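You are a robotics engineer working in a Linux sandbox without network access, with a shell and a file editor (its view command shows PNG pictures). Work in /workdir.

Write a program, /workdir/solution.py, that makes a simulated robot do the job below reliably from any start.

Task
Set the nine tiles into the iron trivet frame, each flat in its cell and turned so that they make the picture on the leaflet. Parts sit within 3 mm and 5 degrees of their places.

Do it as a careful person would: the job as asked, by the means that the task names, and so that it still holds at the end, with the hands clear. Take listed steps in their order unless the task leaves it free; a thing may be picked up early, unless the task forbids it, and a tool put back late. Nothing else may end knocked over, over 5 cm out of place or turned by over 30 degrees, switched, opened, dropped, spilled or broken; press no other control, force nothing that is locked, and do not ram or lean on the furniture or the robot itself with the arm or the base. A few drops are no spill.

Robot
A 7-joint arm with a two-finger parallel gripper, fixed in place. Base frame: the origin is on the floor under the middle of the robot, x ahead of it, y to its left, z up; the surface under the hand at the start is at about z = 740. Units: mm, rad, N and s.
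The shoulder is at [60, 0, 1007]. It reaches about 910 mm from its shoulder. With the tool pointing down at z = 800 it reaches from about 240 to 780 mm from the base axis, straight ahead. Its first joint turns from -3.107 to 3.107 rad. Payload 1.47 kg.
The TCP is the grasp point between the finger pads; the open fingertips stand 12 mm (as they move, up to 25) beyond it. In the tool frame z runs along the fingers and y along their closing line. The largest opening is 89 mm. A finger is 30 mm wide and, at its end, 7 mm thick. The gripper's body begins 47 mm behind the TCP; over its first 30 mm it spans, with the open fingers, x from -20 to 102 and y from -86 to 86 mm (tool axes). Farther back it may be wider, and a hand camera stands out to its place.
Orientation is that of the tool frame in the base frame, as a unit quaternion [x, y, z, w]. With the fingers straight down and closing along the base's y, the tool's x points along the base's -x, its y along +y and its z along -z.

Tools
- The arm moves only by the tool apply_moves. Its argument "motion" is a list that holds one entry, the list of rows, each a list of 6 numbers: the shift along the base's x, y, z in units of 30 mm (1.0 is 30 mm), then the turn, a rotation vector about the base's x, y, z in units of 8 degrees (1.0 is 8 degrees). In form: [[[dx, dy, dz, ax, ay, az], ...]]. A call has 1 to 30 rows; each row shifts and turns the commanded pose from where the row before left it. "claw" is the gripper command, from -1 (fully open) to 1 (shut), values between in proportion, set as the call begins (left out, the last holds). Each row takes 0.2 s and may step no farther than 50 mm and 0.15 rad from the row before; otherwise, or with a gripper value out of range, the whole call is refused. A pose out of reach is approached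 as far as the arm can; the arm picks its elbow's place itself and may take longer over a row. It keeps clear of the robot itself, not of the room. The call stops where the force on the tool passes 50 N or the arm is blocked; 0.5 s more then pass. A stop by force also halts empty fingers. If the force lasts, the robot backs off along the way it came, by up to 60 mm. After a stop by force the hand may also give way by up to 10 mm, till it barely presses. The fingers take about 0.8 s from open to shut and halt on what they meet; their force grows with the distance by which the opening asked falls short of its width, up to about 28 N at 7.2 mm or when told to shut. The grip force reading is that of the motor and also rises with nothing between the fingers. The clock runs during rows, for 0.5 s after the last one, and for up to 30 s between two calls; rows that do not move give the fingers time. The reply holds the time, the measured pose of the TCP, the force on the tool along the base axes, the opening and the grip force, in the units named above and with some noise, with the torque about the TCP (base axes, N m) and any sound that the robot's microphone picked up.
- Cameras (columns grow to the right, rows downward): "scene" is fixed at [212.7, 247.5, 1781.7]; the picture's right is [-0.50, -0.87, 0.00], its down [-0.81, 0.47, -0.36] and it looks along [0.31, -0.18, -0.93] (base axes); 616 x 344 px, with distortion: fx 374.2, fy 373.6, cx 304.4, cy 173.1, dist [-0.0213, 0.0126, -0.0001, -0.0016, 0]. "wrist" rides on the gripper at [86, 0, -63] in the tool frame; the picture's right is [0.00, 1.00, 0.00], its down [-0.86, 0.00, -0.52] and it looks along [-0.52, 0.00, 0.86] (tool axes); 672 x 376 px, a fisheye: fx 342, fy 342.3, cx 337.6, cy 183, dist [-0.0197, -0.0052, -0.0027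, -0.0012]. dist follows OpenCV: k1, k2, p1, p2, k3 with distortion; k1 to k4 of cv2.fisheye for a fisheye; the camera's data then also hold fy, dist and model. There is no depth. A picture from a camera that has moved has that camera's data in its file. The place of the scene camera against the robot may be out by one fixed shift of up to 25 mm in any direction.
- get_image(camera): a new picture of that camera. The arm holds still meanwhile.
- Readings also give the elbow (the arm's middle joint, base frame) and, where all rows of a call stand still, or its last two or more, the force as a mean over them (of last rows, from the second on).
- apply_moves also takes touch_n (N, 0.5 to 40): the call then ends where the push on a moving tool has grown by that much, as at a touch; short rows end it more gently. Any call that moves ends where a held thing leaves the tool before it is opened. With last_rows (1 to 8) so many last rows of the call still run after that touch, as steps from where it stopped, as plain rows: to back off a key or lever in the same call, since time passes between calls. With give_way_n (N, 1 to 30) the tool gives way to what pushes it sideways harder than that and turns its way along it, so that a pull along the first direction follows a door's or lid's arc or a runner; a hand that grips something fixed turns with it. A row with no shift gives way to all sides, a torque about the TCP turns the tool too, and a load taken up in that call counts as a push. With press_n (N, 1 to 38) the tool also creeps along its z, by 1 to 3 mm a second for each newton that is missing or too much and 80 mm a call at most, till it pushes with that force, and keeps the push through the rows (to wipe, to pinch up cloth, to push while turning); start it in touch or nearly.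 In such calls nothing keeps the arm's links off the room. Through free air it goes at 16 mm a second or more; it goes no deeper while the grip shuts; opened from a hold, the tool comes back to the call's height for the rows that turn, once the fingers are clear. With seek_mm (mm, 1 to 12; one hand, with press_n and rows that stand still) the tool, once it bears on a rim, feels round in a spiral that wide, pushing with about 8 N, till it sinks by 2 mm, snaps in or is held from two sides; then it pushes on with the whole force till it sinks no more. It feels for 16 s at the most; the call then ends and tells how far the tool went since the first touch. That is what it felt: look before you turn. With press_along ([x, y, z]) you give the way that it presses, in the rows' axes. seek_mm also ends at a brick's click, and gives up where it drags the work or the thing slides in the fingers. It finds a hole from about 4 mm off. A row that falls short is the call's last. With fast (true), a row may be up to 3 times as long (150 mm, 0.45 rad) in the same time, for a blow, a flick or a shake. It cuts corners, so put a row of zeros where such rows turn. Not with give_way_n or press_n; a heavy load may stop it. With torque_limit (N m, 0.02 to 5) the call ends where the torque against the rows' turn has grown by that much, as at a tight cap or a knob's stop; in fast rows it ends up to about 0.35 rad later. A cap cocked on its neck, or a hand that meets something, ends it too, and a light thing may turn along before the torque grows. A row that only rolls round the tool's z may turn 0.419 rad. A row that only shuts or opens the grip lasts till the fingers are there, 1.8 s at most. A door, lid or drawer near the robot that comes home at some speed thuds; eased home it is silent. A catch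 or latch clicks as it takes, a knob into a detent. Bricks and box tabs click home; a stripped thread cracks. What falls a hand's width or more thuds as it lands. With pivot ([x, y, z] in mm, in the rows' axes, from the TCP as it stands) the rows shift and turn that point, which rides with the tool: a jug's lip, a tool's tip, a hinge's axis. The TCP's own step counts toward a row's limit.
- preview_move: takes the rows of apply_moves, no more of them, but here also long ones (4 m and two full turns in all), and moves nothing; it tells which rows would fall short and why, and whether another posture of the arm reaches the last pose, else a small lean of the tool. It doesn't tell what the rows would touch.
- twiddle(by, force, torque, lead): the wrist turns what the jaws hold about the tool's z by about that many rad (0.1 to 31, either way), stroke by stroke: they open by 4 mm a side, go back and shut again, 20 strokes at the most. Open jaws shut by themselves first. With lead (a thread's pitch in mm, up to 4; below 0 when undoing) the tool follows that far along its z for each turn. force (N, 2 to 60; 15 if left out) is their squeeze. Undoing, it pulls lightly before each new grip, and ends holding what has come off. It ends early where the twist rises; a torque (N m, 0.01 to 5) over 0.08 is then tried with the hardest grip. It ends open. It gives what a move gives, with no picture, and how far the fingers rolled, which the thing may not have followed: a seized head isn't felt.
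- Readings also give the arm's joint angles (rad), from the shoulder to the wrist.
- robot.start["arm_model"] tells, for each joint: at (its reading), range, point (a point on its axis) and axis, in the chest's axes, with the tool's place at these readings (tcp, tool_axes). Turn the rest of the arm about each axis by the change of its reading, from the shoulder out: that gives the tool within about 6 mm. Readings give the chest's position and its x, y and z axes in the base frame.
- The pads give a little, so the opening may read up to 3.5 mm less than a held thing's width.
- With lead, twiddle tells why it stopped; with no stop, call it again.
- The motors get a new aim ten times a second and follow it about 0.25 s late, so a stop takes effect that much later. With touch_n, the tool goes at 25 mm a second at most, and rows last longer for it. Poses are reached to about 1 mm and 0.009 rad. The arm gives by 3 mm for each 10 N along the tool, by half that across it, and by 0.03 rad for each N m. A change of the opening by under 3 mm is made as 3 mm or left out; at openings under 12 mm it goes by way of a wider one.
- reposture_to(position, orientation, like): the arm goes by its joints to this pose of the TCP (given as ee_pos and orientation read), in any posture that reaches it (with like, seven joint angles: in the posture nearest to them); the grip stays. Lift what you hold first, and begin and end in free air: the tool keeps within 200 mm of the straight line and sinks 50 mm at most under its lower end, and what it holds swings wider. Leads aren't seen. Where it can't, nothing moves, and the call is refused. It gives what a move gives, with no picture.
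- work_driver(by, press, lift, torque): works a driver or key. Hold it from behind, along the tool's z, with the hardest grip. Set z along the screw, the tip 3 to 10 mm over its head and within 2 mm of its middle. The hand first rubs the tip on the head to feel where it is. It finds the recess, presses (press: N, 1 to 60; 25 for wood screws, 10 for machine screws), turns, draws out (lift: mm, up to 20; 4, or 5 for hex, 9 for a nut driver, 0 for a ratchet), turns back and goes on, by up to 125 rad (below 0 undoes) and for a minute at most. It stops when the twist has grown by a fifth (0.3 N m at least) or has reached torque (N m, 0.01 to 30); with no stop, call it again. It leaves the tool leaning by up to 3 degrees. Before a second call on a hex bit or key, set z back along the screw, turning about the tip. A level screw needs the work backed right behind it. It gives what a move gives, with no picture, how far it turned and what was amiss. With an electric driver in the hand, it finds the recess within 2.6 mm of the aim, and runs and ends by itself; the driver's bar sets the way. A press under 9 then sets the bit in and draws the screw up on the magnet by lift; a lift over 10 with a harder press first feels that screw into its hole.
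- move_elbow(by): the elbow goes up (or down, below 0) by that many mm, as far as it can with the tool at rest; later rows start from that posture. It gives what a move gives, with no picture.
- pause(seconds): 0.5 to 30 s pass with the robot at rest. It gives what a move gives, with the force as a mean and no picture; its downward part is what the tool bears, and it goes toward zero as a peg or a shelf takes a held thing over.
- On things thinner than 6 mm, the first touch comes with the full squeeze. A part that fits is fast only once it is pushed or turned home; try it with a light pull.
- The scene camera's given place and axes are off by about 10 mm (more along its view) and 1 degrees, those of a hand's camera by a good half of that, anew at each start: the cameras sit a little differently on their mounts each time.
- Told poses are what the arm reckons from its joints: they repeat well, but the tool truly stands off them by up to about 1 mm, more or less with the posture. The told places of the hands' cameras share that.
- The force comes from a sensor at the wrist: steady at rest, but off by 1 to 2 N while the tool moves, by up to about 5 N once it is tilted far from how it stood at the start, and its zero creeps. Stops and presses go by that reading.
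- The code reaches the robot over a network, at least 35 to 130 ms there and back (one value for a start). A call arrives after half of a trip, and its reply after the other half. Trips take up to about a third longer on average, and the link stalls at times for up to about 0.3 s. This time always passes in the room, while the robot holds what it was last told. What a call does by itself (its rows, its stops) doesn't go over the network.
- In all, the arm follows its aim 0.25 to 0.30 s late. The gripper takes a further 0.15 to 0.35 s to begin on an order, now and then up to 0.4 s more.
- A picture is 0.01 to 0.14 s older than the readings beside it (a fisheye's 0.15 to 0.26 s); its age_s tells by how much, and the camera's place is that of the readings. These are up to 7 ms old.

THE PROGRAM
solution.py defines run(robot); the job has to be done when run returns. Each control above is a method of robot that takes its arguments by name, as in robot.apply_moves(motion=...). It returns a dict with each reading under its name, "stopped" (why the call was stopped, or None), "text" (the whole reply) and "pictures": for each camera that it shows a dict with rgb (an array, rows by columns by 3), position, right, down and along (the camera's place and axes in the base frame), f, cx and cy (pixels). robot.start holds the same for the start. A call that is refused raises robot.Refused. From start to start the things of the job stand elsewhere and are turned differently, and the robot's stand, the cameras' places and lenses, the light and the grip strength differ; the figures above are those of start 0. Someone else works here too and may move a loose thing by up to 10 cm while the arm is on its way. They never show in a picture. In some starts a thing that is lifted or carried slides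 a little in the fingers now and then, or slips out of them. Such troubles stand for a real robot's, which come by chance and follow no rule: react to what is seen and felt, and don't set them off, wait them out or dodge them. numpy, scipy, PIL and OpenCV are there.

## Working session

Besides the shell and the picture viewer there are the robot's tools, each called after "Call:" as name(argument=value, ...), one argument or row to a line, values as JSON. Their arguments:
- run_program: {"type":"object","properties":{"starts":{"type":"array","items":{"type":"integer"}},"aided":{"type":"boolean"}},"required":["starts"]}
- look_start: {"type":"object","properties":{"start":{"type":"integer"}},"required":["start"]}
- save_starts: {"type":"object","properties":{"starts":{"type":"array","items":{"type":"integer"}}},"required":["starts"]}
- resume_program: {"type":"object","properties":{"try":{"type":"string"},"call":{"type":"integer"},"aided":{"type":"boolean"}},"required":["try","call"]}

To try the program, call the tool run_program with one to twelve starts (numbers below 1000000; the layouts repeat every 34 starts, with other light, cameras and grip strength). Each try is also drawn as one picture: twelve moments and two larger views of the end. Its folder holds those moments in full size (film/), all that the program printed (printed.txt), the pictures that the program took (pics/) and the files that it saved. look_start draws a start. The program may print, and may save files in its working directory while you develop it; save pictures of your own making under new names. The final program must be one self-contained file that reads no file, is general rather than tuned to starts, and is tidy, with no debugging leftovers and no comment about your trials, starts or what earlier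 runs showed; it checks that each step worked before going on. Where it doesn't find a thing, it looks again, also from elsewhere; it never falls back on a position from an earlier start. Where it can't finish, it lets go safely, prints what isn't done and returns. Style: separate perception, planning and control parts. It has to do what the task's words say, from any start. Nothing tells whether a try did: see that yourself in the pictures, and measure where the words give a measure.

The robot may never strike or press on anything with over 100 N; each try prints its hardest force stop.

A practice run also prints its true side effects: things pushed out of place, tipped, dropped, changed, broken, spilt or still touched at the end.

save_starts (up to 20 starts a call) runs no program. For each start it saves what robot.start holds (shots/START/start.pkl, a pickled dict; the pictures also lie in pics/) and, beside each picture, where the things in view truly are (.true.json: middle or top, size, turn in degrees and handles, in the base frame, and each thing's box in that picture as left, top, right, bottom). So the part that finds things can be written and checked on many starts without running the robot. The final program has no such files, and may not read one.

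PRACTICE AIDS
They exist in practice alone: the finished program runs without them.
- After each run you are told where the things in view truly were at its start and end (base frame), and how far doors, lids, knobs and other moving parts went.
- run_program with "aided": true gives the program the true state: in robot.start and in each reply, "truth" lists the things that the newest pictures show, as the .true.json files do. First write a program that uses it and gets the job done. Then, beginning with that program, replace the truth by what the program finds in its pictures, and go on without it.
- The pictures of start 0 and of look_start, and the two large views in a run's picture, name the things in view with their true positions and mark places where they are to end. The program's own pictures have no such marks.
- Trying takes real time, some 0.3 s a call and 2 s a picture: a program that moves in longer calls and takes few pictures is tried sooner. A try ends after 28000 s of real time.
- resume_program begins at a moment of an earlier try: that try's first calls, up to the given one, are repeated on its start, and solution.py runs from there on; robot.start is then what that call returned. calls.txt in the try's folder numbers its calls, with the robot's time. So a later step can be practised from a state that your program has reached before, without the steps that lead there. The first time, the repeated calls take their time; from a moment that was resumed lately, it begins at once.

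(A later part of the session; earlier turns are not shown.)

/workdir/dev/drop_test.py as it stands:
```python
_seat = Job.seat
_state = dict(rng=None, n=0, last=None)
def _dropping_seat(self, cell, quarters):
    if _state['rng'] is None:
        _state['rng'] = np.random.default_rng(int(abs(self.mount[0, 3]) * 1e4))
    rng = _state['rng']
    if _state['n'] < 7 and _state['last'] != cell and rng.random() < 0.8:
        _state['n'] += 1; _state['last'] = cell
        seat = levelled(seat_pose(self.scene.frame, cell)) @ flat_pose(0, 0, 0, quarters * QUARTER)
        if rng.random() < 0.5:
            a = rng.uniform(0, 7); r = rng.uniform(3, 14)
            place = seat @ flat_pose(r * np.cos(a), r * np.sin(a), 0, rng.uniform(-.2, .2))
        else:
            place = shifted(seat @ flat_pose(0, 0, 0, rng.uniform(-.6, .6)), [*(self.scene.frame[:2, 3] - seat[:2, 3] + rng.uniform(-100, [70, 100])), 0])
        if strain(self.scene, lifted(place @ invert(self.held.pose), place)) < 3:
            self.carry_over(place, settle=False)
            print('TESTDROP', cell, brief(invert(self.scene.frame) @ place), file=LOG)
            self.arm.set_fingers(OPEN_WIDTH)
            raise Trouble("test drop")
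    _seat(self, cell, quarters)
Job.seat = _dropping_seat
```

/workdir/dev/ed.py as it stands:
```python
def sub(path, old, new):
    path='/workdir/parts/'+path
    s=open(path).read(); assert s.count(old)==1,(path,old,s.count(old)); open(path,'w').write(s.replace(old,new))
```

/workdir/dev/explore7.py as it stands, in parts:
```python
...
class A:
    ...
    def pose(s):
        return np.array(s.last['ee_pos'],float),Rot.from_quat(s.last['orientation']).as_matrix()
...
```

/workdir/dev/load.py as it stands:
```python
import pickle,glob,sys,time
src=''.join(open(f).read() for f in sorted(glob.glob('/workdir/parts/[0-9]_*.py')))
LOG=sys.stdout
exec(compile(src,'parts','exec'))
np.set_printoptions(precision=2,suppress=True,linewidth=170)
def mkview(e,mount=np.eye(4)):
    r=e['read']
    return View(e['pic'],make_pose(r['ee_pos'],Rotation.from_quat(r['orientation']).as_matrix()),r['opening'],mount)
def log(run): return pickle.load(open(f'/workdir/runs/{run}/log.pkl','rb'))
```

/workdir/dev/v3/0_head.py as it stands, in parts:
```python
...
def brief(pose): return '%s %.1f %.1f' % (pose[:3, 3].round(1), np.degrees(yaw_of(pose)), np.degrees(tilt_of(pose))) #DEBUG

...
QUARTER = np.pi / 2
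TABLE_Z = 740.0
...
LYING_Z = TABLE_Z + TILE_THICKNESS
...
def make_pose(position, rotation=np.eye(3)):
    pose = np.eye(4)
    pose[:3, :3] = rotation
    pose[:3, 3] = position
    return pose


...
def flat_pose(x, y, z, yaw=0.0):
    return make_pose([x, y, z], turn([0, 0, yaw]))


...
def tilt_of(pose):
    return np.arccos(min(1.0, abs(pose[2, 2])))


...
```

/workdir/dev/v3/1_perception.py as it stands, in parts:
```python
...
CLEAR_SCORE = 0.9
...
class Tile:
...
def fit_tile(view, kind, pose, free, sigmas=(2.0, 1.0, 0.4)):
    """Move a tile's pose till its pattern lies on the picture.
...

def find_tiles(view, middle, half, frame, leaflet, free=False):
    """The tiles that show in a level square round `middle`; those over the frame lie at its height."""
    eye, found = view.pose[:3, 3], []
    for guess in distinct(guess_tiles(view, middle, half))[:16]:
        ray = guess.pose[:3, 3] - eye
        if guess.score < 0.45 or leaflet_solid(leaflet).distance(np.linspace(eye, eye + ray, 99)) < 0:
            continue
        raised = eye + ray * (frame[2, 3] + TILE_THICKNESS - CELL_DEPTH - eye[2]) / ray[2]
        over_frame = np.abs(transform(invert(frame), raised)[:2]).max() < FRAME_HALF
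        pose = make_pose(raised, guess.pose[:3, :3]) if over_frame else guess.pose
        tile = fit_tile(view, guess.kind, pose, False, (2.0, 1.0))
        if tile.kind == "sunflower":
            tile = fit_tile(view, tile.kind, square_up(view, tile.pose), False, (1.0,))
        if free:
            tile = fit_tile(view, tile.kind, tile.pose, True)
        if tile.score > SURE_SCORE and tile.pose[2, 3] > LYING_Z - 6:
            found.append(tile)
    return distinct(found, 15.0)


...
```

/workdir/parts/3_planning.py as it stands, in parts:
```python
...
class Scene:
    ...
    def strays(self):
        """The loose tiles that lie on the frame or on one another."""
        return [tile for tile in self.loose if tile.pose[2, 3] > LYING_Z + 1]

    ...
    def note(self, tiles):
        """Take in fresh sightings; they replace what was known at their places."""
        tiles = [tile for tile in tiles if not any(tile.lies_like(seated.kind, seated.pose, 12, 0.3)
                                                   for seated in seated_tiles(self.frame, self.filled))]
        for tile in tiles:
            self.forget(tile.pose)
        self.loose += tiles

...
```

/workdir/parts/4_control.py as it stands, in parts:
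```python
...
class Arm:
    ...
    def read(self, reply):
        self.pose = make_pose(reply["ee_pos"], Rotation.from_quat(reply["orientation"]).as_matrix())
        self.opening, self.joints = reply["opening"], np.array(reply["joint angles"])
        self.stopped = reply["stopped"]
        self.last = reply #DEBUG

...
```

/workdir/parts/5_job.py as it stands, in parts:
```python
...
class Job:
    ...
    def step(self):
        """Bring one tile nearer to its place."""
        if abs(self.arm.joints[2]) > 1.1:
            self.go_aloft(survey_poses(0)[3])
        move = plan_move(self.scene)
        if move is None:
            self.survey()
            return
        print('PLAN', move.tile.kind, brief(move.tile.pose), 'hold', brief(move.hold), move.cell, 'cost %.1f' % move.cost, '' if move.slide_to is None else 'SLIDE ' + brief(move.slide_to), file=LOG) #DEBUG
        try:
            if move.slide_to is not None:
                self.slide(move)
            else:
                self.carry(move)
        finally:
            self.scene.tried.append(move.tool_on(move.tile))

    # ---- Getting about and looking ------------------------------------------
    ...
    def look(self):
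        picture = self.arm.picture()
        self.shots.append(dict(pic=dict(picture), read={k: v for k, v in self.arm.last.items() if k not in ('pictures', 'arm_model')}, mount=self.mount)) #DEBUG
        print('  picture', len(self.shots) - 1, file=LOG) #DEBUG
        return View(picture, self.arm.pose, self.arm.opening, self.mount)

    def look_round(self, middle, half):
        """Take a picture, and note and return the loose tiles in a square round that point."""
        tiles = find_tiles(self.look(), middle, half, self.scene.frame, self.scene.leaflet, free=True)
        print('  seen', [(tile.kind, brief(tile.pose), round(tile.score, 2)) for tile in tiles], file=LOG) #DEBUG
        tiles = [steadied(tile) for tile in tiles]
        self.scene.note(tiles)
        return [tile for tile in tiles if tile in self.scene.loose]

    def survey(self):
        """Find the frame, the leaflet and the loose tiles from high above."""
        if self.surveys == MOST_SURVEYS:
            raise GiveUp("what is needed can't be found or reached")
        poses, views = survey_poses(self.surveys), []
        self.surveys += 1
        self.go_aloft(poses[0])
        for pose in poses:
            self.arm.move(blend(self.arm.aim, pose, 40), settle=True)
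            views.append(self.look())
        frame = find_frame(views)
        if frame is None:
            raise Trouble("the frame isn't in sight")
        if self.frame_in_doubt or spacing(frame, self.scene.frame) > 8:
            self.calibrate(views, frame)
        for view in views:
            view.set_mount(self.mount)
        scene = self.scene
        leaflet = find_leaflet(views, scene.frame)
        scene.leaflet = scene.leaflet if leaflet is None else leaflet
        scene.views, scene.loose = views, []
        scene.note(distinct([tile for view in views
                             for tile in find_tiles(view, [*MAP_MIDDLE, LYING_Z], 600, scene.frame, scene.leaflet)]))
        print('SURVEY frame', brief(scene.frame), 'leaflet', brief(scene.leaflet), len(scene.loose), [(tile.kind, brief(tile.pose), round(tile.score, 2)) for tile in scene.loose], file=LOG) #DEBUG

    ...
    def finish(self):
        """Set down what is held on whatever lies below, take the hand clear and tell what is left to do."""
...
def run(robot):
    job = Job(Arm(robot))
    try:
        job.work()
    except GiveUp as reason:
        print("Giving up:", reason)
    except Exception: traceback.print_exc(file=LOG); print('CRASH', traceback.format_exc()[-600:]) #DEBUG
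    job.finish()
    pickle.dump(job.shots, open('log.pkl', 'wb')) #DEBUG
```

Call:
run_program(
  starts=[34,39,41,42,44,52],
)

```text
start 34: the program ran to its end; ended at 432 s after 208 calls; force stops 0; side effects: none; picture: runs/018_start34/film.png
truly, at the start (base frame, mm): sunflower tile middle [711.0, 350.0, 745.0], turned 1.0 degrees; petal tile middle [372.0, -362.0, 745.0], turned -162.0 degrees; petal tile middle [393.0, 111.0, 745.0], turned -125.0 degrees; petal tile middle [571.0, -461.0, 745.0], turned -89.0 degrees; petal tile middle [542.0, 303.0, 745.0], turned -133.0 degrees; leaf tile middle [564.0, 161.0, 745.0], turned 106.0 degrees; leaf tile middle [530.0, -188.0, 745.0], turned 54.0 degrees; leaf tile middle [501.0, -356.0, 745.0], turned -67.0 degrees; leaf tile middle [642.0, -390.0, 745.0], turned -85.0 degrees
truly, at the end (base frame, mm): sunflower tile middle [556.0, 0.0, 763.0], turned 0.0 degrees; petal tile middle [554.0, -56.0, 763.0], turned -180.0 degrees; petal tile middle [610.0, 0.0, 763.0], turned -90.0 degrees; petal tile middle [500.0, 1.0, 763.0], turned 90.0 degrees; petal tile middle [555.0, 55.0, 763.0], turned 0.0 degrees; leaf tile middle [500.0, 55.0, 763.0], turned 0.0 degrees; leaf tile middle [500.0, -55.0, 763.0], turned 90.0 degrees; leaf tile middle [610.0, -55.0, 763.0], turned -179.0 degrees; leaf tile middle [609.0, 54.0, 763.0], turned -90.0 degrees; iron trivet frame middle [555.0, 0.0, 751.0], turned -90.0 degrees; leaflet middle [813.0, -125.0, 873.0], turned -90.0 degrees
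Setback: test drop
Setback: test drop
Setback: test drop
Setback: test drop
Setback: test drop
Setback: test drop
Setback: test drop
All nine tiles lie in their cells.

start 39: the program ran to its end; ended at 485 s after 221 calls; force stops 0; side effects: none; picture: runs/018_start39/film.png
truly, at the start (base frame, mm): sunflower tile middle [425.0, 172.0, 745.0], turned 135.0 degrees; petal tile middle [694.0, -322.0, 745.0], turned 163.0 degrees; petal tile middle [576.0, 397.0, 745.0], turned 96.0 degrees; petal tile middle [364.0, 34.0, 745.0], turned 130.0 degrees; petal tile middle [322.0, 255.0, 745.0], turned -77.0 degrees; leaf tile middle [590.0, 167.0, 745.0], turned 145.0 degrees; leaf tile middle [630.0, -210.0, 745.0], turned 87.0 degrees; leaf tile middle [472.0, -181.0, 745.0], turned -67.0 degrees; leaf tile middle [587.0, -451.0, 745.0], turned 178.0 degrees; iron trivet frame middle [555.0, 0.0, 751.0], turned -90.0 degrees
truly, at the end (base frame, mm): sunflower tile middle [555.0, 0.0, 763.0], turned -180.0 degrees; petal tile middle [555.0, -56.0, 763.0], turned 180.0 degrees; petal tile middle [500.0, -1.0, 763.0], turned 90.0 degrees; petal tile middle [556.0, 55.0, 763.0], turned -1.0 degrees; petal tile middle [610.0, -1.0, 763.0], turned -90.0 degrees; leaf tile middle [500.0, 55.0, 763.0], turned 0.0 degrees; leaf tile middle [610.0, 55.0, 763.0], turned -91.0 degrees; leaf tile middle [501.0, -56.0, 763.0], turned 90.0 degrees; leaf tile middle [610.0, -55.0, 763.0], turned -179.0 degrees; iron trivet frame middle [555.0, 0.0, 751.0], turned -90.0 degrees
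Setback: test drop
Setback: test drop
Setback: test drop
Setback: test drop
Setback: test drop
Setback: test drop
Setback: test drop
All nine tiles lie in their cells.

start 41: the program ran to its end; ended at 493 s after 238 calls; force stops 0; side effects: none; picture: runs/018_start41/film.png
truly, at the start (base frame, mm): sunflower tile middle [678.0, 213.0, 745.0], turned 133.0 degrees; petal tile middle [481.0, -248.0, 745.0], turned -47.0 degrees; petal tile middle [516.0, 143.0, 745.0], turned -43.0 degrees; petal tile middle [522.0, -113.0, 745.0], turned 148.0 degrees; petal tile middle [573.0, 238.0, 745.0], turned 171.0 degrees; leaf tile middle [792.0, 202.0, 745.0], turned 140.0 degrees; leaf tile middle [748.0, -204.0, 745.0], turned 38.0 degrees; leaf tile middle [785.0, -405.0, 745.0], turned -68.0 degrees; leaf tile middle [516.0, -399.0, 745.0], turned -82.0 degrees
truly, at the end (base frame, mm): sunflower tile middle [705.0, -1.0, 763.0], turned 90.0 degrees; petal tile middle [760.0, 0.0, 763.0], turned -90.0 degrees; petal tile middle [705.0, 55.0, 763.0], turned -1.0 degrees; petal tile middle [705.0, -55.0, 763.0], turned -180.0 degrees; petal tile middle [650.0, 0.0, 763.0], turned 91.0 degrees; leaf tile middle [760.0, 54.0, 763.0], turned -90.0 degrees; leaf tile middle [650.0, -55.0, 763.0], turned 90.0 degrees; leaf tile middle [649.0, 55.0, 763.0], turned 0.0 degrees; leaf tile middle [760.0, -55.0, 763.0], turned -180.0 degrees; iron trivet frame middle [705.0, 0.0, 751.0], turned -90.0 degrees
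Setback: test drop
Setback: test drop
Setback: test drop
Setback: test drop
Setback: a petal tile isn't where it was
Setback: test drop
Setback: test drop
Setback: test drop
All nine tiles lie in their cells.

start 42: the program ran to its end; ended at 424 s after 224 calls; force stops 0; side effects: none; picture: runs/018_start42/film.png
truly, at the start (base frame, mm): sunflower tile middle [436.0, 390.0, 745.0], turned 29.0 degrees; petal tile middle [638.0, -133.0, 745.0], turned 62.0 degrees; petal tile middle [599.0, 227.0, 745.0], turned -162.0 degrees; petal tile middle [454.0, -235.0, 745.0], turned 19.0 degrees; petal tile middle [381.0, 198.0, 745.0], turned -127.0 degrees; leaf tile middle [497.0, 303.0, 745.0], turned 56.0 degrees; leaf tile middle [399.0, -101.0, 745.0], turned 8.0 degrees; leaf tile middle [660.0, -237.0, 745.0], turned -1.0 degrees; leaf tile middle [481.0, -340.0, 745.0], turned 23.0 degrees; iron trivet frame middle [555.0, 50.0, 751.0], turned -90.0 degrees
truly, at the end (base frame, mm): sunflower tile middle [555.0, 50.0, 763.0], turned 1.0 degrees; petal tile middle [500.0, 50.0, 763.0], turned 90.0 degrees; petal tile middle [611.0, 50.0, 763.0], turned -90.0 degrees; petal tile middle [555.0, -5.0, 763.0], turned 180.0 degrees; petal tile middle [555.0, 105.0, 763.0], turned 1.0 degrees; leaf tile middle [500.0, 105.0, 763.0], turned 0.0 degrees; leaf tile middle [500.0, -5.0, 763.0], turned 90.0 degrees; leaf tile middle [610.0, -5.0, 763.0], turned 179.0 degrees; leaf tile middle [610.0, 105.0, 763.0], turned -91.0 degrees; iron trivet frame middle [555.0, 50.0, 751.0], turned -90.0 degrees
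Setback: test drop
Setback: a sunflower tile isn't where it was
Setback: a sunflower tile isn't where it was
Setback: a sunflower tile isn't where it was
Setback: test drop
Setback: test drop
Setback: test drop
Setback: test drop
Setback: test drop
Setback: a leaf tile isn't where it was
Setback: test drop
All nine tiles lie in their cells.

start 44: the program ran to its end; ended at 510 s after 242 calls; force stops 0; side effects: none; picture: runs/018_start44/film.png
truly, at the start (base frame, mm): sunflower tile middle [589.0, 41.0, 745.0], turned -92.0 degrees; petal tile middle [499.0, -46.0, 745.0], turned -167.0 degrees; petal tile middle [735.0, 139.0, 745.0], turned -126.0 degrees; petal tile middle [362.0, -365.0, 745.0], turned 52.0 degrees; petal tile middle [722.0, 50.0, 745.0], turned -173.0 degrees; leaf tile middle [490.0, 59.0, 745.0], turned 79.0 degrees; leaf tile middle [602.0, -463.0, 745.0], turned 64.0 degrees; leaf tile middle [495.0, -414.0, 745.0], turned 51.0 degrees; leaf tile middle [464.0, -535.0, 745.0], turned 69.0 degrees
truly, at the end (base frame, mm): sunflower tile middle [555.0, -201.0, 763.0], turned -90.0 degrees; petal tile middle [554.0, -255.0, 763.0], turned -180.0 degrees; petal tile middle [610.0, -201.0, 763.0], turned -90.0 degrees; petal tile middle [500.0, -201.0, 763.0], turned 90.0 degrees; petal tile middle [555.0, -146.0, 763.0], turned 0.0 degrees; leaf tile middle [609.0, -145.0, 763.0], turned -90.0 degrees; leaf tile middle [611.0, -255.0, 763.0], turned 180.0 degrees; leaf tile middle [500.0, -146.0, 763.0], turned 0.0 degrees; leaf tile middle [500.0, -255.0, 763.0], turned 88.0 degrees; iron trivet frame middle [555.0, -200.0, 751.0], turned -90.0 degrees
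Setback: test drop
Setback: the tile has slipped out
Setback: test drop
Setback: a petal tile isn't where it was
Setback: stopped in row 4: the held thing left the tool; the commanded pose is now the measured one
Setback: test drop
Setback: test drop
Setback: test drop
Setback: test drop
All nine tiles lie in their cells.

start 52: the program ran to its end; ended at 522 s after 249 calls; force stops 0; side effects: none; picture: runs/018_start52/film.png
truly, at the start (base frame, mm): sunflower tile middle [461.0, 245.0, 745.0], turned -104.0 degrees; petal tile middle [543.0, -239.0, 745.0], turned -137.0 degrees; petal tile middle [503.0, 354.0, 745.0], turned 145.0 degrees; petal tile middle [488.0, -112.0, 745.0], turned 12.0 degrees; petal tile middle [588.0, 290.0, 745.0], turned -13.0 degrees; leaf tile middle [313.0, 220.0, 745.0], turned -175.0 degrees; leaf tile middle [305.0, -22.0, 745.0], turned -5.0 degrees; leaf tile middle [756.0, -143.0, 745.0], turned 128.0 degrees; leaf tile middle [351.0, -258.0, 745.0], turned -140.0 degrees; iron trivet frame middle [555.0, 50.0, 751.0], turned -90.0 degrees; leaflet middle [831.0, 139.0, 873.0], turned -99.0 degrees
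truly, at the end (base frame, mm): sunflower tile middle [555.0, 49.0, 763.0], turned -90.0 degrees; petal tile middle [555.0, -5.0, 763.0], turned 180.0 degrees; petal tile middle [609.0, 50.0, 763.0], turned -90.0 degrees; petal tile middle [500.0, 49.0, 763.0], turned 90.0 degrees; petal tile middle [555.0, 104.0, 763.0], turned 0.0 degrees; leaf tile middle [501.0, -5.0, 763.0], turned 90.0 degrees; leaf tile middle [500.0, 104.0, 763.0], turned 1.0 degrees; leaf tile middle [610.0, 105.0, 763.0], turned -89.0 degrees; leaf tile middle [610.0, -5.0, 763.0], turned 180.0 degrees; iron trivet frame middle [555.0, 50.0, 751.0], turned -90.0 degrees
Setback: test drop
Setback: test drop
Setback: test drop
Setback: test drop
Setback: test drop
Setback: a leaf tile isn't where it was
Setback: a leaf tile isn't where it was
Setback: a leaf tile isn't where it was
Setback: test drop
Setback: test drop
All nine tiles lie in their cells.
```

```bash
cd /workdir && grep -n "PLAN\|TROUBLE\|seen\|picture\|TESTDROP" runs/018_start42/log.txt | cut -c1-250 | sed -n 12,48p; echo; grep -n "PLAN\|TROUBLE\|seen\|picture\|TESTDROP" runs/018_start52/log.txt | cut -c1-250 | grep -B14 -A22 -m1 "isn't where"
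```

```text
31:PLAN sunflower [436.4 389.7 751. ] 29.4 0.0 hold [ 0.   0.  14.2] 0.0 0.0 (0, 0) cost 1.3 
33:  picture 11
34:  seen [('sunflower', '[436.9 389.8 751.1] 29.3 0.2', 0.98)]
39:TESTDROP (0, 0) [-93.4 -63.6   6. ] 25.1 0.0
41:TROUBLE test drop
45:  picture 12
46:  seen [('leaf', '[ 400.3 -101.5  749.7] 98.6 0.2', 0.99)]
48:  picture 13
49:  seen [('leaf', '[ 400.6 -101.4  750.5] 98.2 0.5', 0.99), ('sunflower', '[441.6 -23.8 762. ] 0.1 29.2', 0.97)]
50:PLAN sunflower [441.6 -23.8 762. ] 0.1 29.2 hold [ 0.   0.  14.2] 0.0 0.0 (0, 0) cost 0.5 
52:  picture 14
53:  seen []
54:TROUBLE a sunflower tile isn't where it was
58:  picture 15
59:  seen [('sunflower', '[441.3 -23.9 761.8] 0.1 29.2', 0.97)]
60:PLAN sunflower [441.3 -23.9 761.8] 0.1 29.2 hold [-8.   0.  14.2] 0.0 0.0 (0, 0) cost 1.3 
62:  picture 16
63:  seen []
64:TROUBLE a sunflower tile isn't where it was
68:  picture 17
69:  seen [('sunflower', '[441.5 -24.1 762.2] 0.2 29.5', 0.97)]
70:PLAN sunflower [441.5 -24.1 762.2] 0.2 29.5 hold [11.3  0.  11.2] 0.0 29.2 (0, 0) cost 1.5 
72:  picture 18
73:  seen []
75:  picture 19
76:  seen []
77:TROUBLE a sunflower tile isn't where it was
81:  picture 20
82:  seen [('sunflower', '[441.6 -23.9 761.2] 0.1 29.5', 0.97)]
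83:PLAN sunflower [441.6 -23.9 761.2] 0.1 29.5 hold [ 3.3  0.  11.2] 0.0 29.2 (0, 0) cost 2.3 
85:  picture 21
86:  seen []
88:  picture 22
89:  seen [('sunflower', '[441.8 -24.  761.7] 0.1 29.4', 0.95)]
95:  picture 23
102:  picture 24
105:PLAN petal [599.7 227.2 751. ] -72.4 0.0 hold [ 0.   0.  14.2] 0.0 0.0 (1, 0) cost 0.8 

196:PLAN leaf [313.5 219.3 751. ] -85.2 0.0 hold [ 0.   0.  14.2] 90.0 0.0 (-1, -1) cost 3.2 
198:  picture 37
199:  seen [('leaf', '[312.7 221.1 751.1] -85.0 0.4', 0.99)]
204:TESTDROP (-1, -1) [-96.1 -69.    6. ] -154.2 0.0
206:TROUBLE test drop
210:  picture 38
211:  seen [('petal', '[555.6  -3.1 768.1] -89.4 0.6', 0.99), ('petal', '[609.   52.2 768.3] 0.1 0.5', 0.99), ('petal', '[554.4 106.5 768.1] 89.8 0.2', 0.99), ('leaf', '[499.4 105.7 768.7] 91.2 0.1', 0.99), ('petal', '[499.2  50.7 768.5] -179.3 0.3',
213:  picture 39
214:  seen [('petal', '[555.1  -3.3 769. ] -89.5 0.5', 0.99), ('petal', '[609.1  51.8 768.1] 0.3 0.5', 0.99), ('petal', '[499.   50.5 767.9] -179.0 1.3', 0.99), ('leaf', '[443.5 -29.2 763. ] -172.3 34.4', 0.99), ('sunflower', '[554.   51.1 768.9] 0.0
215:PLAN leaf [443.5 -29.2 763. ] -172.3 34.4 hold [-13.1   0.   10.1] 180.0 34.4 (-1, -1) cost 3.5 
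217:  picture 40
218:  seen []
220:  picture 41
221:  seen []
222:TROUBLE a leaf tile isn't where it was
226:  picture 42
227:  seen []
229:  picture 43
230:  seen [('leaf', '[443.5 -28.6 763.4] -172.4 34.4', 1.0), ('petal', '[555.   -2.8 769.1] -89.5 0.3', 0.99), ('sunflower', '[554.3  51.6 768.5] 90.1 0.2', 0.99), ('petal', '[499.3  51.1 767.8] -179.2 0.5', 0.99)]
231:PLAN leaf [443.5 -28.6 763.4] -172.4 34.4 hold [-5.1  0.  11.6] 180.0 34.4 (-1, -1) cost 5.0 
233:  picture 44
234:  seen []
236:  picture 45
237:  seen []
238:TROUBLE a leaf tile isn't where it was
242:  picture 46
243:  seen [('leaf', '[443.6 -28.7 763.3] -172.3 34.6', 0.99)]
244:PLAN leaf [443.6 -28.7 763.3] -172.3 34.6 hold [-0.  -8.  17.2] 90.0 0.0 (-1, -1) cost 6.0 
246:  picture 47
247:  seen [('leaf', '[443.5 -28.7 763.1] -172.1 34.6', 1.0)]
250:PLAN leaf [443.5 -28.7 763.1] -172.1 34.6 hold [ 0.   0.  14.2] 180.0 0.0 (-1, -1) cost 2.2 
252:  picture 48
253:  seen []
254:TROUBLE a leaf tile isn't where it was
258:  picture 49
259:  seen [('petal', '[555.2  -3.5 769.3] -89.5 1.0', 0.99), ('leaf', '[499.2 105.9 768.2] 91.4 0.2', 0.99), ('petal', '[554.3 106.4 767.8] 90.1 0.5', 0.99), ('petal', '[499.1  50.7 768.3] -179.2 0.3', 0.99), ('sunflower', '[554.4  51.1 768.4] 0.0 0
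260:PLAN leaf [443.9 -29.2 763.4] -172.0 34.2 hold [-0.  -8.  17.2] -90.0 0.0 (-1, -1) cost 6.0 
```

```bash
cd /workdir && python - <<'E'
import sys; sys.path.insert(0,'dev')
from ed import sub
P='1_perception.py'
sub(P,'''def find_tiles(view, middle, half, frame, leaflet, free=False):
    """The tiles that show in a level square round `middle`; those over the frame lie at its height."""
    eye, found = view.pose[:3, 3], []
''','''def find_tiles(view, middle, half, frame, leaflet, free=False, known=()):
    """The tiles that show in a level square round `middle`; those over the frame lie at its height.

    A tile that slopes is easily overlooked, so the `known` ones are also sought just as they lay.
    """
    eye, candidates, found = view.pose[:3, 3], list(known), []
''')
sub(P,'''        pose = make_pose(raised, guess.pose[:3, :3]) if over_frame else guess.pose
        tile = fit_tile(view, guess.kind, pose, False, (2.0, 1.0))
''','''        candidates.append(Tile(guess.kind, make_pose(raised, guess.pose[:3, :3]) if over_frame else guess.pose))
    for candidate in candidates:
        tile = fit_tile(view, candidate.kind, candidate.pose, False, (2.0, 1.0))
''')
sub('5_job.py','''        tiles = find_tiles(self.look(), middle, half, self.scene.frame, self.scene.leaflet, free=True)
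''','''        scene = self.scene
        tiles = find_tiles(self.look(), middle, half, scene.frame, scene.leaflet, free=True, known=scene.strays())
''')
sub('5_job.py','''        self.scene.note(tiles)
        return [tile for tile in tiles if tile in self.scene.loose]
''','''        scene.note(tiles)
        return [tile for tile in tiles if tile in scene.loose]
''')
E
cat > dev/t27.py <<'E'
exec(open('/workdir/dev/load.py').read())
def trial(run,first,idxs,frame,mid):
    L=log(run); leaflet=flat_pose(900,0,TABLE_Z,0); fr=flat_pose(*frame)
    known=[t for t in find_tiles(mkview(L[first],L[first]['mount']),[*mid,LYING_Z],170,fr,leaflet,True) if tilt_of(t.pose)>0.3]
    for i in idxs:
        print(run,i,[(t.kind,brief(t.pose),round(t.score,2)) for t in find_tiles(mkview(L[i],L[i]['mount']),known[0].pose[:3,3],70,fr,leaflet,True,known)])
trial('018_start42',13,[14,16,18,19,21,22],(556,50,763,0),(441,-24))
trial('018_start52',39,[40,41,42,44,45,48],(555,51,763,0),(441,-24))
E
python dev/t27.py; python dev/sheet.py runs/018_start42 13,14,18,19 2
```

```text
018_start42 14 [('sunflower', '[441.6 -24.3 762. ] 90.1 29.5', 0.95)]
018_start42 16 [('sunflower', '[441.8 -23.9 762.1] 90.2 29.6', 0.92)]
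018_start42 18 [('sunflower', '[441.7 -24.1 762. ] 90.1 29.5', 0.97)]
018_start42 19 [('sunflower', '[441.5 -24.  761.3] 90.2 29.2', 0.95)]
018_start42 21 [('sunflower', '[441.5 -24.1 762. ] 90.1 29.5', 0.97)]
018_start42 22 [('sunflower', '[441.8 -24.  761.7] 90.2 29.4', 0.95)]
018_start52 40 []
018_start52 41 []
018_start52 42 []
018_start52 44 []
018_start52 45 [('leaf', '[448.1 -21.8 767.8] 9.4 33.0', 0.72)]
018_start52 48 [('leaf', '[448.2 -22.3 768.3] 9.0 33.0', 0.72)]
```

View /workdir/dev/a.png

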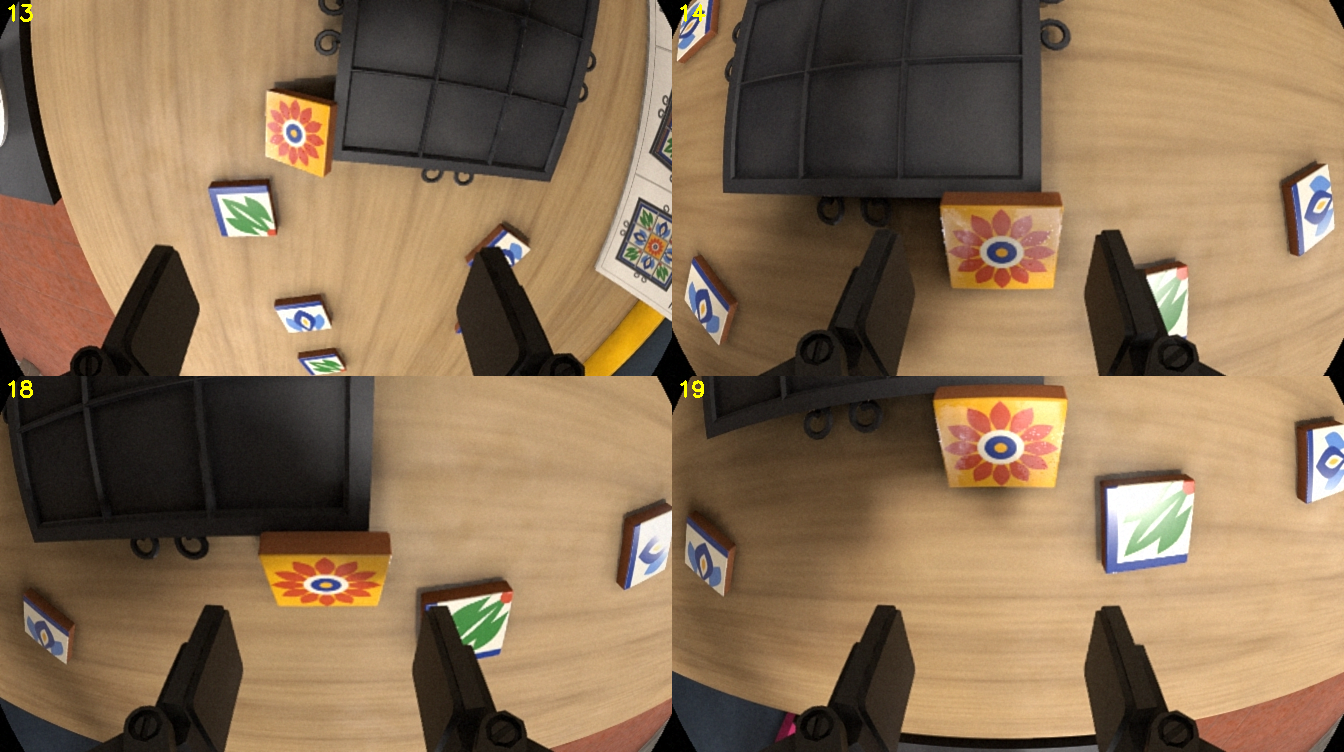

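```bash
cd /workdir && python - <<'E'
import sys; sys.path.insert(0,'dev')
from ed import sub
P='1_perception.py'
sub(P,'''        if free:
            tile = fit_tile(view, tile.kind, tile.pose, True)
''','''        if free:
            tile = fit_tile(view, tile.kind, tile.pose, True)
        if free and 0.55 < tile.score < CLEAR_SCORE:
            tile = best_reading(view, tile)
''')
sub(P,'''def find_tiles(''','''def best_reading(view, tile):
    """The kind and the turn that fit best where a tile shows but faintly."""
    readings = [fit_tile(view, kind, tile.pose @ flat_pose(0, 0, 0, quarters * QUARTER), True)
                for kind, quarters in [("sunflower", 0), *itertools.product(("petal", "leaf"), range(4))]]
    return max([tile, *readings], key=lambda reading: reading.score)


def find_tiles(''')
E
time python dev/t27.py | tail -6
cat > dev/t28.py <<'E'
exec(open('/workdir/dev/load.py').read())
import io,os,re
from multiprocessing import Pool
def one(run):
    global LOG
    LOG=io.StringIO(); out=[]
    L=log(run); T=open(f'/workdir/runs/{run}/log.txt').read().split('\n')
    s=next(l for l in T if l.startswith('SURVEY'))
    n=[float(x) for x in re.findall(r'-?\d+\.\d*',s)[:10]]
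    fr=flat_pose(*n[:3],np.radians(n[3])); lf=flat_pose(*n[5:8],np.radians(n[8]))
    for i,l in enumerate(T):
        if l.startswith('  seen') and any(float(x)<0.9 for x in re.findall(r"', (\d\.\d+)\)",l)):
            k=int(T[i-1].split()[1]); v=mkview(L[k],L[k]['mount']); half=170 if v.tool[2,3]>890 else 70
            t0=time.time(); f=find_tiles(v,[*v.tool[:2,3],LYING_Z],half,fr,lf,True)
            old=[x for x in eval(l[6:]) if x[2]<0.9]
            new=[(t.kind,brief(t.pose),round(t.score,2)) for t in f if t.score<0.9 or any(np.linalg.norm(t.pose[:2,3]-[float(x) for x in re.findall(r'-?\d+\.\d*',o[1])[:2]])<20 for o in old)]
            out.append('%s %d %.1fs OLD %s\n        NEW %s'%(run,k,time.time()-t0,old,new))
    return out
runs=[os.path.basename(os.path.dirname(f)) for f in sorted(glob.glob('/workdir/runs/'+sys.argv[1]+'/log.pkl'))]
with Pool(2) as p:
    for r in p.imap(one,runs): print('\n'.join(r),flush=True)
E
OMP_NUM_THREADS=1 python dev/t28.py '018*' | cut -c1-220 | head -70
```

```text
018_start52 40 [('leaf', '[443.6 -29.2 763.1] -172.3 34.5', 0.96)]
018_start52 41 [('leaf', '[444.  -28.6 763.5] -172.4 34.8', 0.99)]
018_start52 42 [('leaf', '[443.8 -28.8 763.2] -172.2 34.4', 0.99)]
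018_start52 44 [('leaf', '[443.8 -28.8 763.2] -172.3 34.6', 0.96)]
018_start52 45 [('leaf', '[443.8 -28.6 763.5] -172.4 34.8', 0.99)]
018_start52 48 [('leaf', '[443.7 -29.2 763. ] -172.1 34.1', 0.99)]
018_start34 28 3.0s OLD [('petal', '[554.7  53.9 769.7] 89.8 0.3', 0.85)]
        NEW [('petal', '[554.7  53.9 769.7] 89.8 0.3', 0.85)]
018_start34 46 2.1s OLD [('petal', '[608.7  -0.9 767.9] 0.2 1.0', 0.72)]
        NEW [('petal', '[608.7  -0.9 767.9] 0.2 1.0', 0.72)]
018_start39 11 1.1s OLD [('sunflower', '[423.3 173.4 751.5] 45.4 0.4', 0.79)]
        NEW [('sunflower', '[423.3 173.4 751.5] 45.4 0.4', 0.79)]
018_start39 17 1.3s OLD [('petal', '[363.1  35.6 751.6] -140.1 0.3', 0.84)]
        NEW [('petal', '[363.1  35.6 751.6] -140.1 0.3', 0.84)]
018_start39 21 2.2s OLD [('sunflower', '[553.4   2.1 770.5] -0.1 0.2', 0.79)]
        NEW [('sunflower', '[553.4   2.1 770.5] -0.1 0.2', 0.79)]
018_start39 31 2.2s OLD [('petal', '[553.2 -53.9 768.6] -90.1 0.8', 0.87)]
        NEW [('petal', '[553.2 -53.9 768.6] -90.1 0.8', 0.87)]
018_start39 32 0.4s OLD [('petal', '[554.1  57.7 768.4] 89.3 0.5', 0.88)]
        NEW []
018_start41 11 1.2s OLD [('sunflower', '[678.4 211.7 751.2] 42.7 0.2', 0.83)]
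        NEW [('sunflower', '[678.4 211.7 751.2] 42.7 0.2', 0.83)]
018_start41 18 1.9s OLD [('sunflower', '[706.1  -1.6 768.4] -0.4 0.6', 0.88)]
        NEW [('sunflower', '[706.1  -1.6 768.4] -0.4 0.6', 0.88)]
018_start41 25 1.1s OLD [('petal', '[572.8 236.9 751.1] -99.7 0.5', 0.79)]
        NEW [('petal', '[572.8 236.9 751.1] -99.7 0.5', 0.79)]
018_start41 31 1.9s OLD [('petal', '[649.7  -2.3 768.4] -179.3 0.5', 0.89)]
        NEW [('petal', '[649.7  -2.3 768.4] -179.3 0.5', 0.89)]
018_start41 50 4.8s OLD [('petal', '[705.7  53.8 769. ] 89.1 0.4', 0.88), ('leaf', '[655.7 -49.6 768.3] -0.4 1.8', 0.73)]
        NEW [('leaf', '[650.  -55.4 769.1] 179.7 0.3', 0.94), ('petal', '[705.7  53.8 769. ] 89.1 0.4', 0.88)]
018_start41 51 0.3s OLD [('petal', '[705.8  54.  769.2] 88.9 0.2', 0.78)]
        NEW []
018_start42 35 2.0s OLD [('petal', '[501.1  49.9 769.4] -179.5 0.2', 0.87)]
        NEW [('petal', '[501.1  49.9 769.4] -179.5 0.2', 0.87)]

018_start52 11 1.3s OLD [('sunflower', '[461.  246.6 751.7] 76.4 0.2', 0.76)]
        NEW [('sunflower', '[461.  246.6 751.7] 76.4 0.2', 0.76)]
018_start52 56 1.6s OLD [('leaf', '[505.7  98.5 767.8] -89.1 1.9', 0.72)]
        NEW [('leaf', '[499.3 104.5 768.3] 91.3 0.3', 0.95)]
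018_start52 63 5.4s OLD [('petal', '[498.9  50.2 768.4] -179.3 0.3', 0.86), ('leaf', '[603.7   2.4 766.9] 90.4 3.3', 0.78), ('leaf', '[500.7  -4.  769. ] -179.4 0.5', 0.78), ('sunflower', '[554.2  50.6 768.2] -0.1 0.6', 
        NEW [('leaf', '[610.1  -3.7 768.6] -89.7 0.2', 0.99), ('petal', '[498.9  50.2 768.4] -179.3 0.3', 0.86), ('leaf', '[500.7  -4.  769. ] -179.4 0.5', 0.78), ('sunflower', '[554.2  50.6 768.2] -0.1 0.6', 0.73)]
real	0m7.139s
user	0m6.817s
sys	0m0.201s
```

```bash
cd /workdir && python - <<'E'
import sys; sys.path.insert(0,'dev')
from ed import sub
sub('5_job.py','''    job.finish()
    pickle''','''    finally:
        job.finish()
    pickle''')
E
python dev/build.py final && awk 'length>120{print FILENAME": "FNR": "length}' solution.py; grep -n "DEBUG\|LOG\|pickle\|open(" solution.py; cat > dev/unused.py <<'E'
import ast,collections
src=open('/workdir/solution.py').read(); t=ast.parse(src)
defs=[]; uses=collections.Counter()
for n in ast.walk(t):
    if isinstance(n,(ast.FunctionDef,ast.ClassDef)): defs.append(n.name)
    if isinstance(n,ast.Name):
        if isinstance(n.ctx,ast.Store): defs.append(n.id)
        else: uses[n.id]+=1
    if isinstance(n,ast.Attribute):
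        if isinstance(n.ctx,ast.Store): defs.append(n.attr)
        else: uses[n.attr]+=1
    if isinstance(n,ast.alias): defs.append(n.asname or n.name)
    if isinstance(n,ast.arg): defs.append(n.arg)
print('unused',sorted({d for d in defs if not uses[d]}))
import builtins
print('undefined',sorted({n.id for n in ast.walk(t) if isinstance(n,ast.Name) and n.id not in defs and not hasattr(builtins,n.id)}))
for f in ast.walk(t):
    if isinstance(f,ast.FunctionDef):
        st={n.id for n in ast.walk(f) if isinstance(n,ast.Name) and isinstance(n.ctx,ast.Store)}|{a.arg for a in f.args.args}
        ld={n.id for n in ast.walk(f) if isinstance(n,ast.Name) and isinstance(n.ctx,ast.Load)}
        if st-ld-{'_','self'}: print(f.name,st-ld)
E
python dev/unused.py; python dev/build.py dev/drop_test.py
```

```text
1555 lines
unused ['FACE_CORNERS', '_', '__init__']
undefined ['reason', 'refusal', 'trouble']
1601 lines
```

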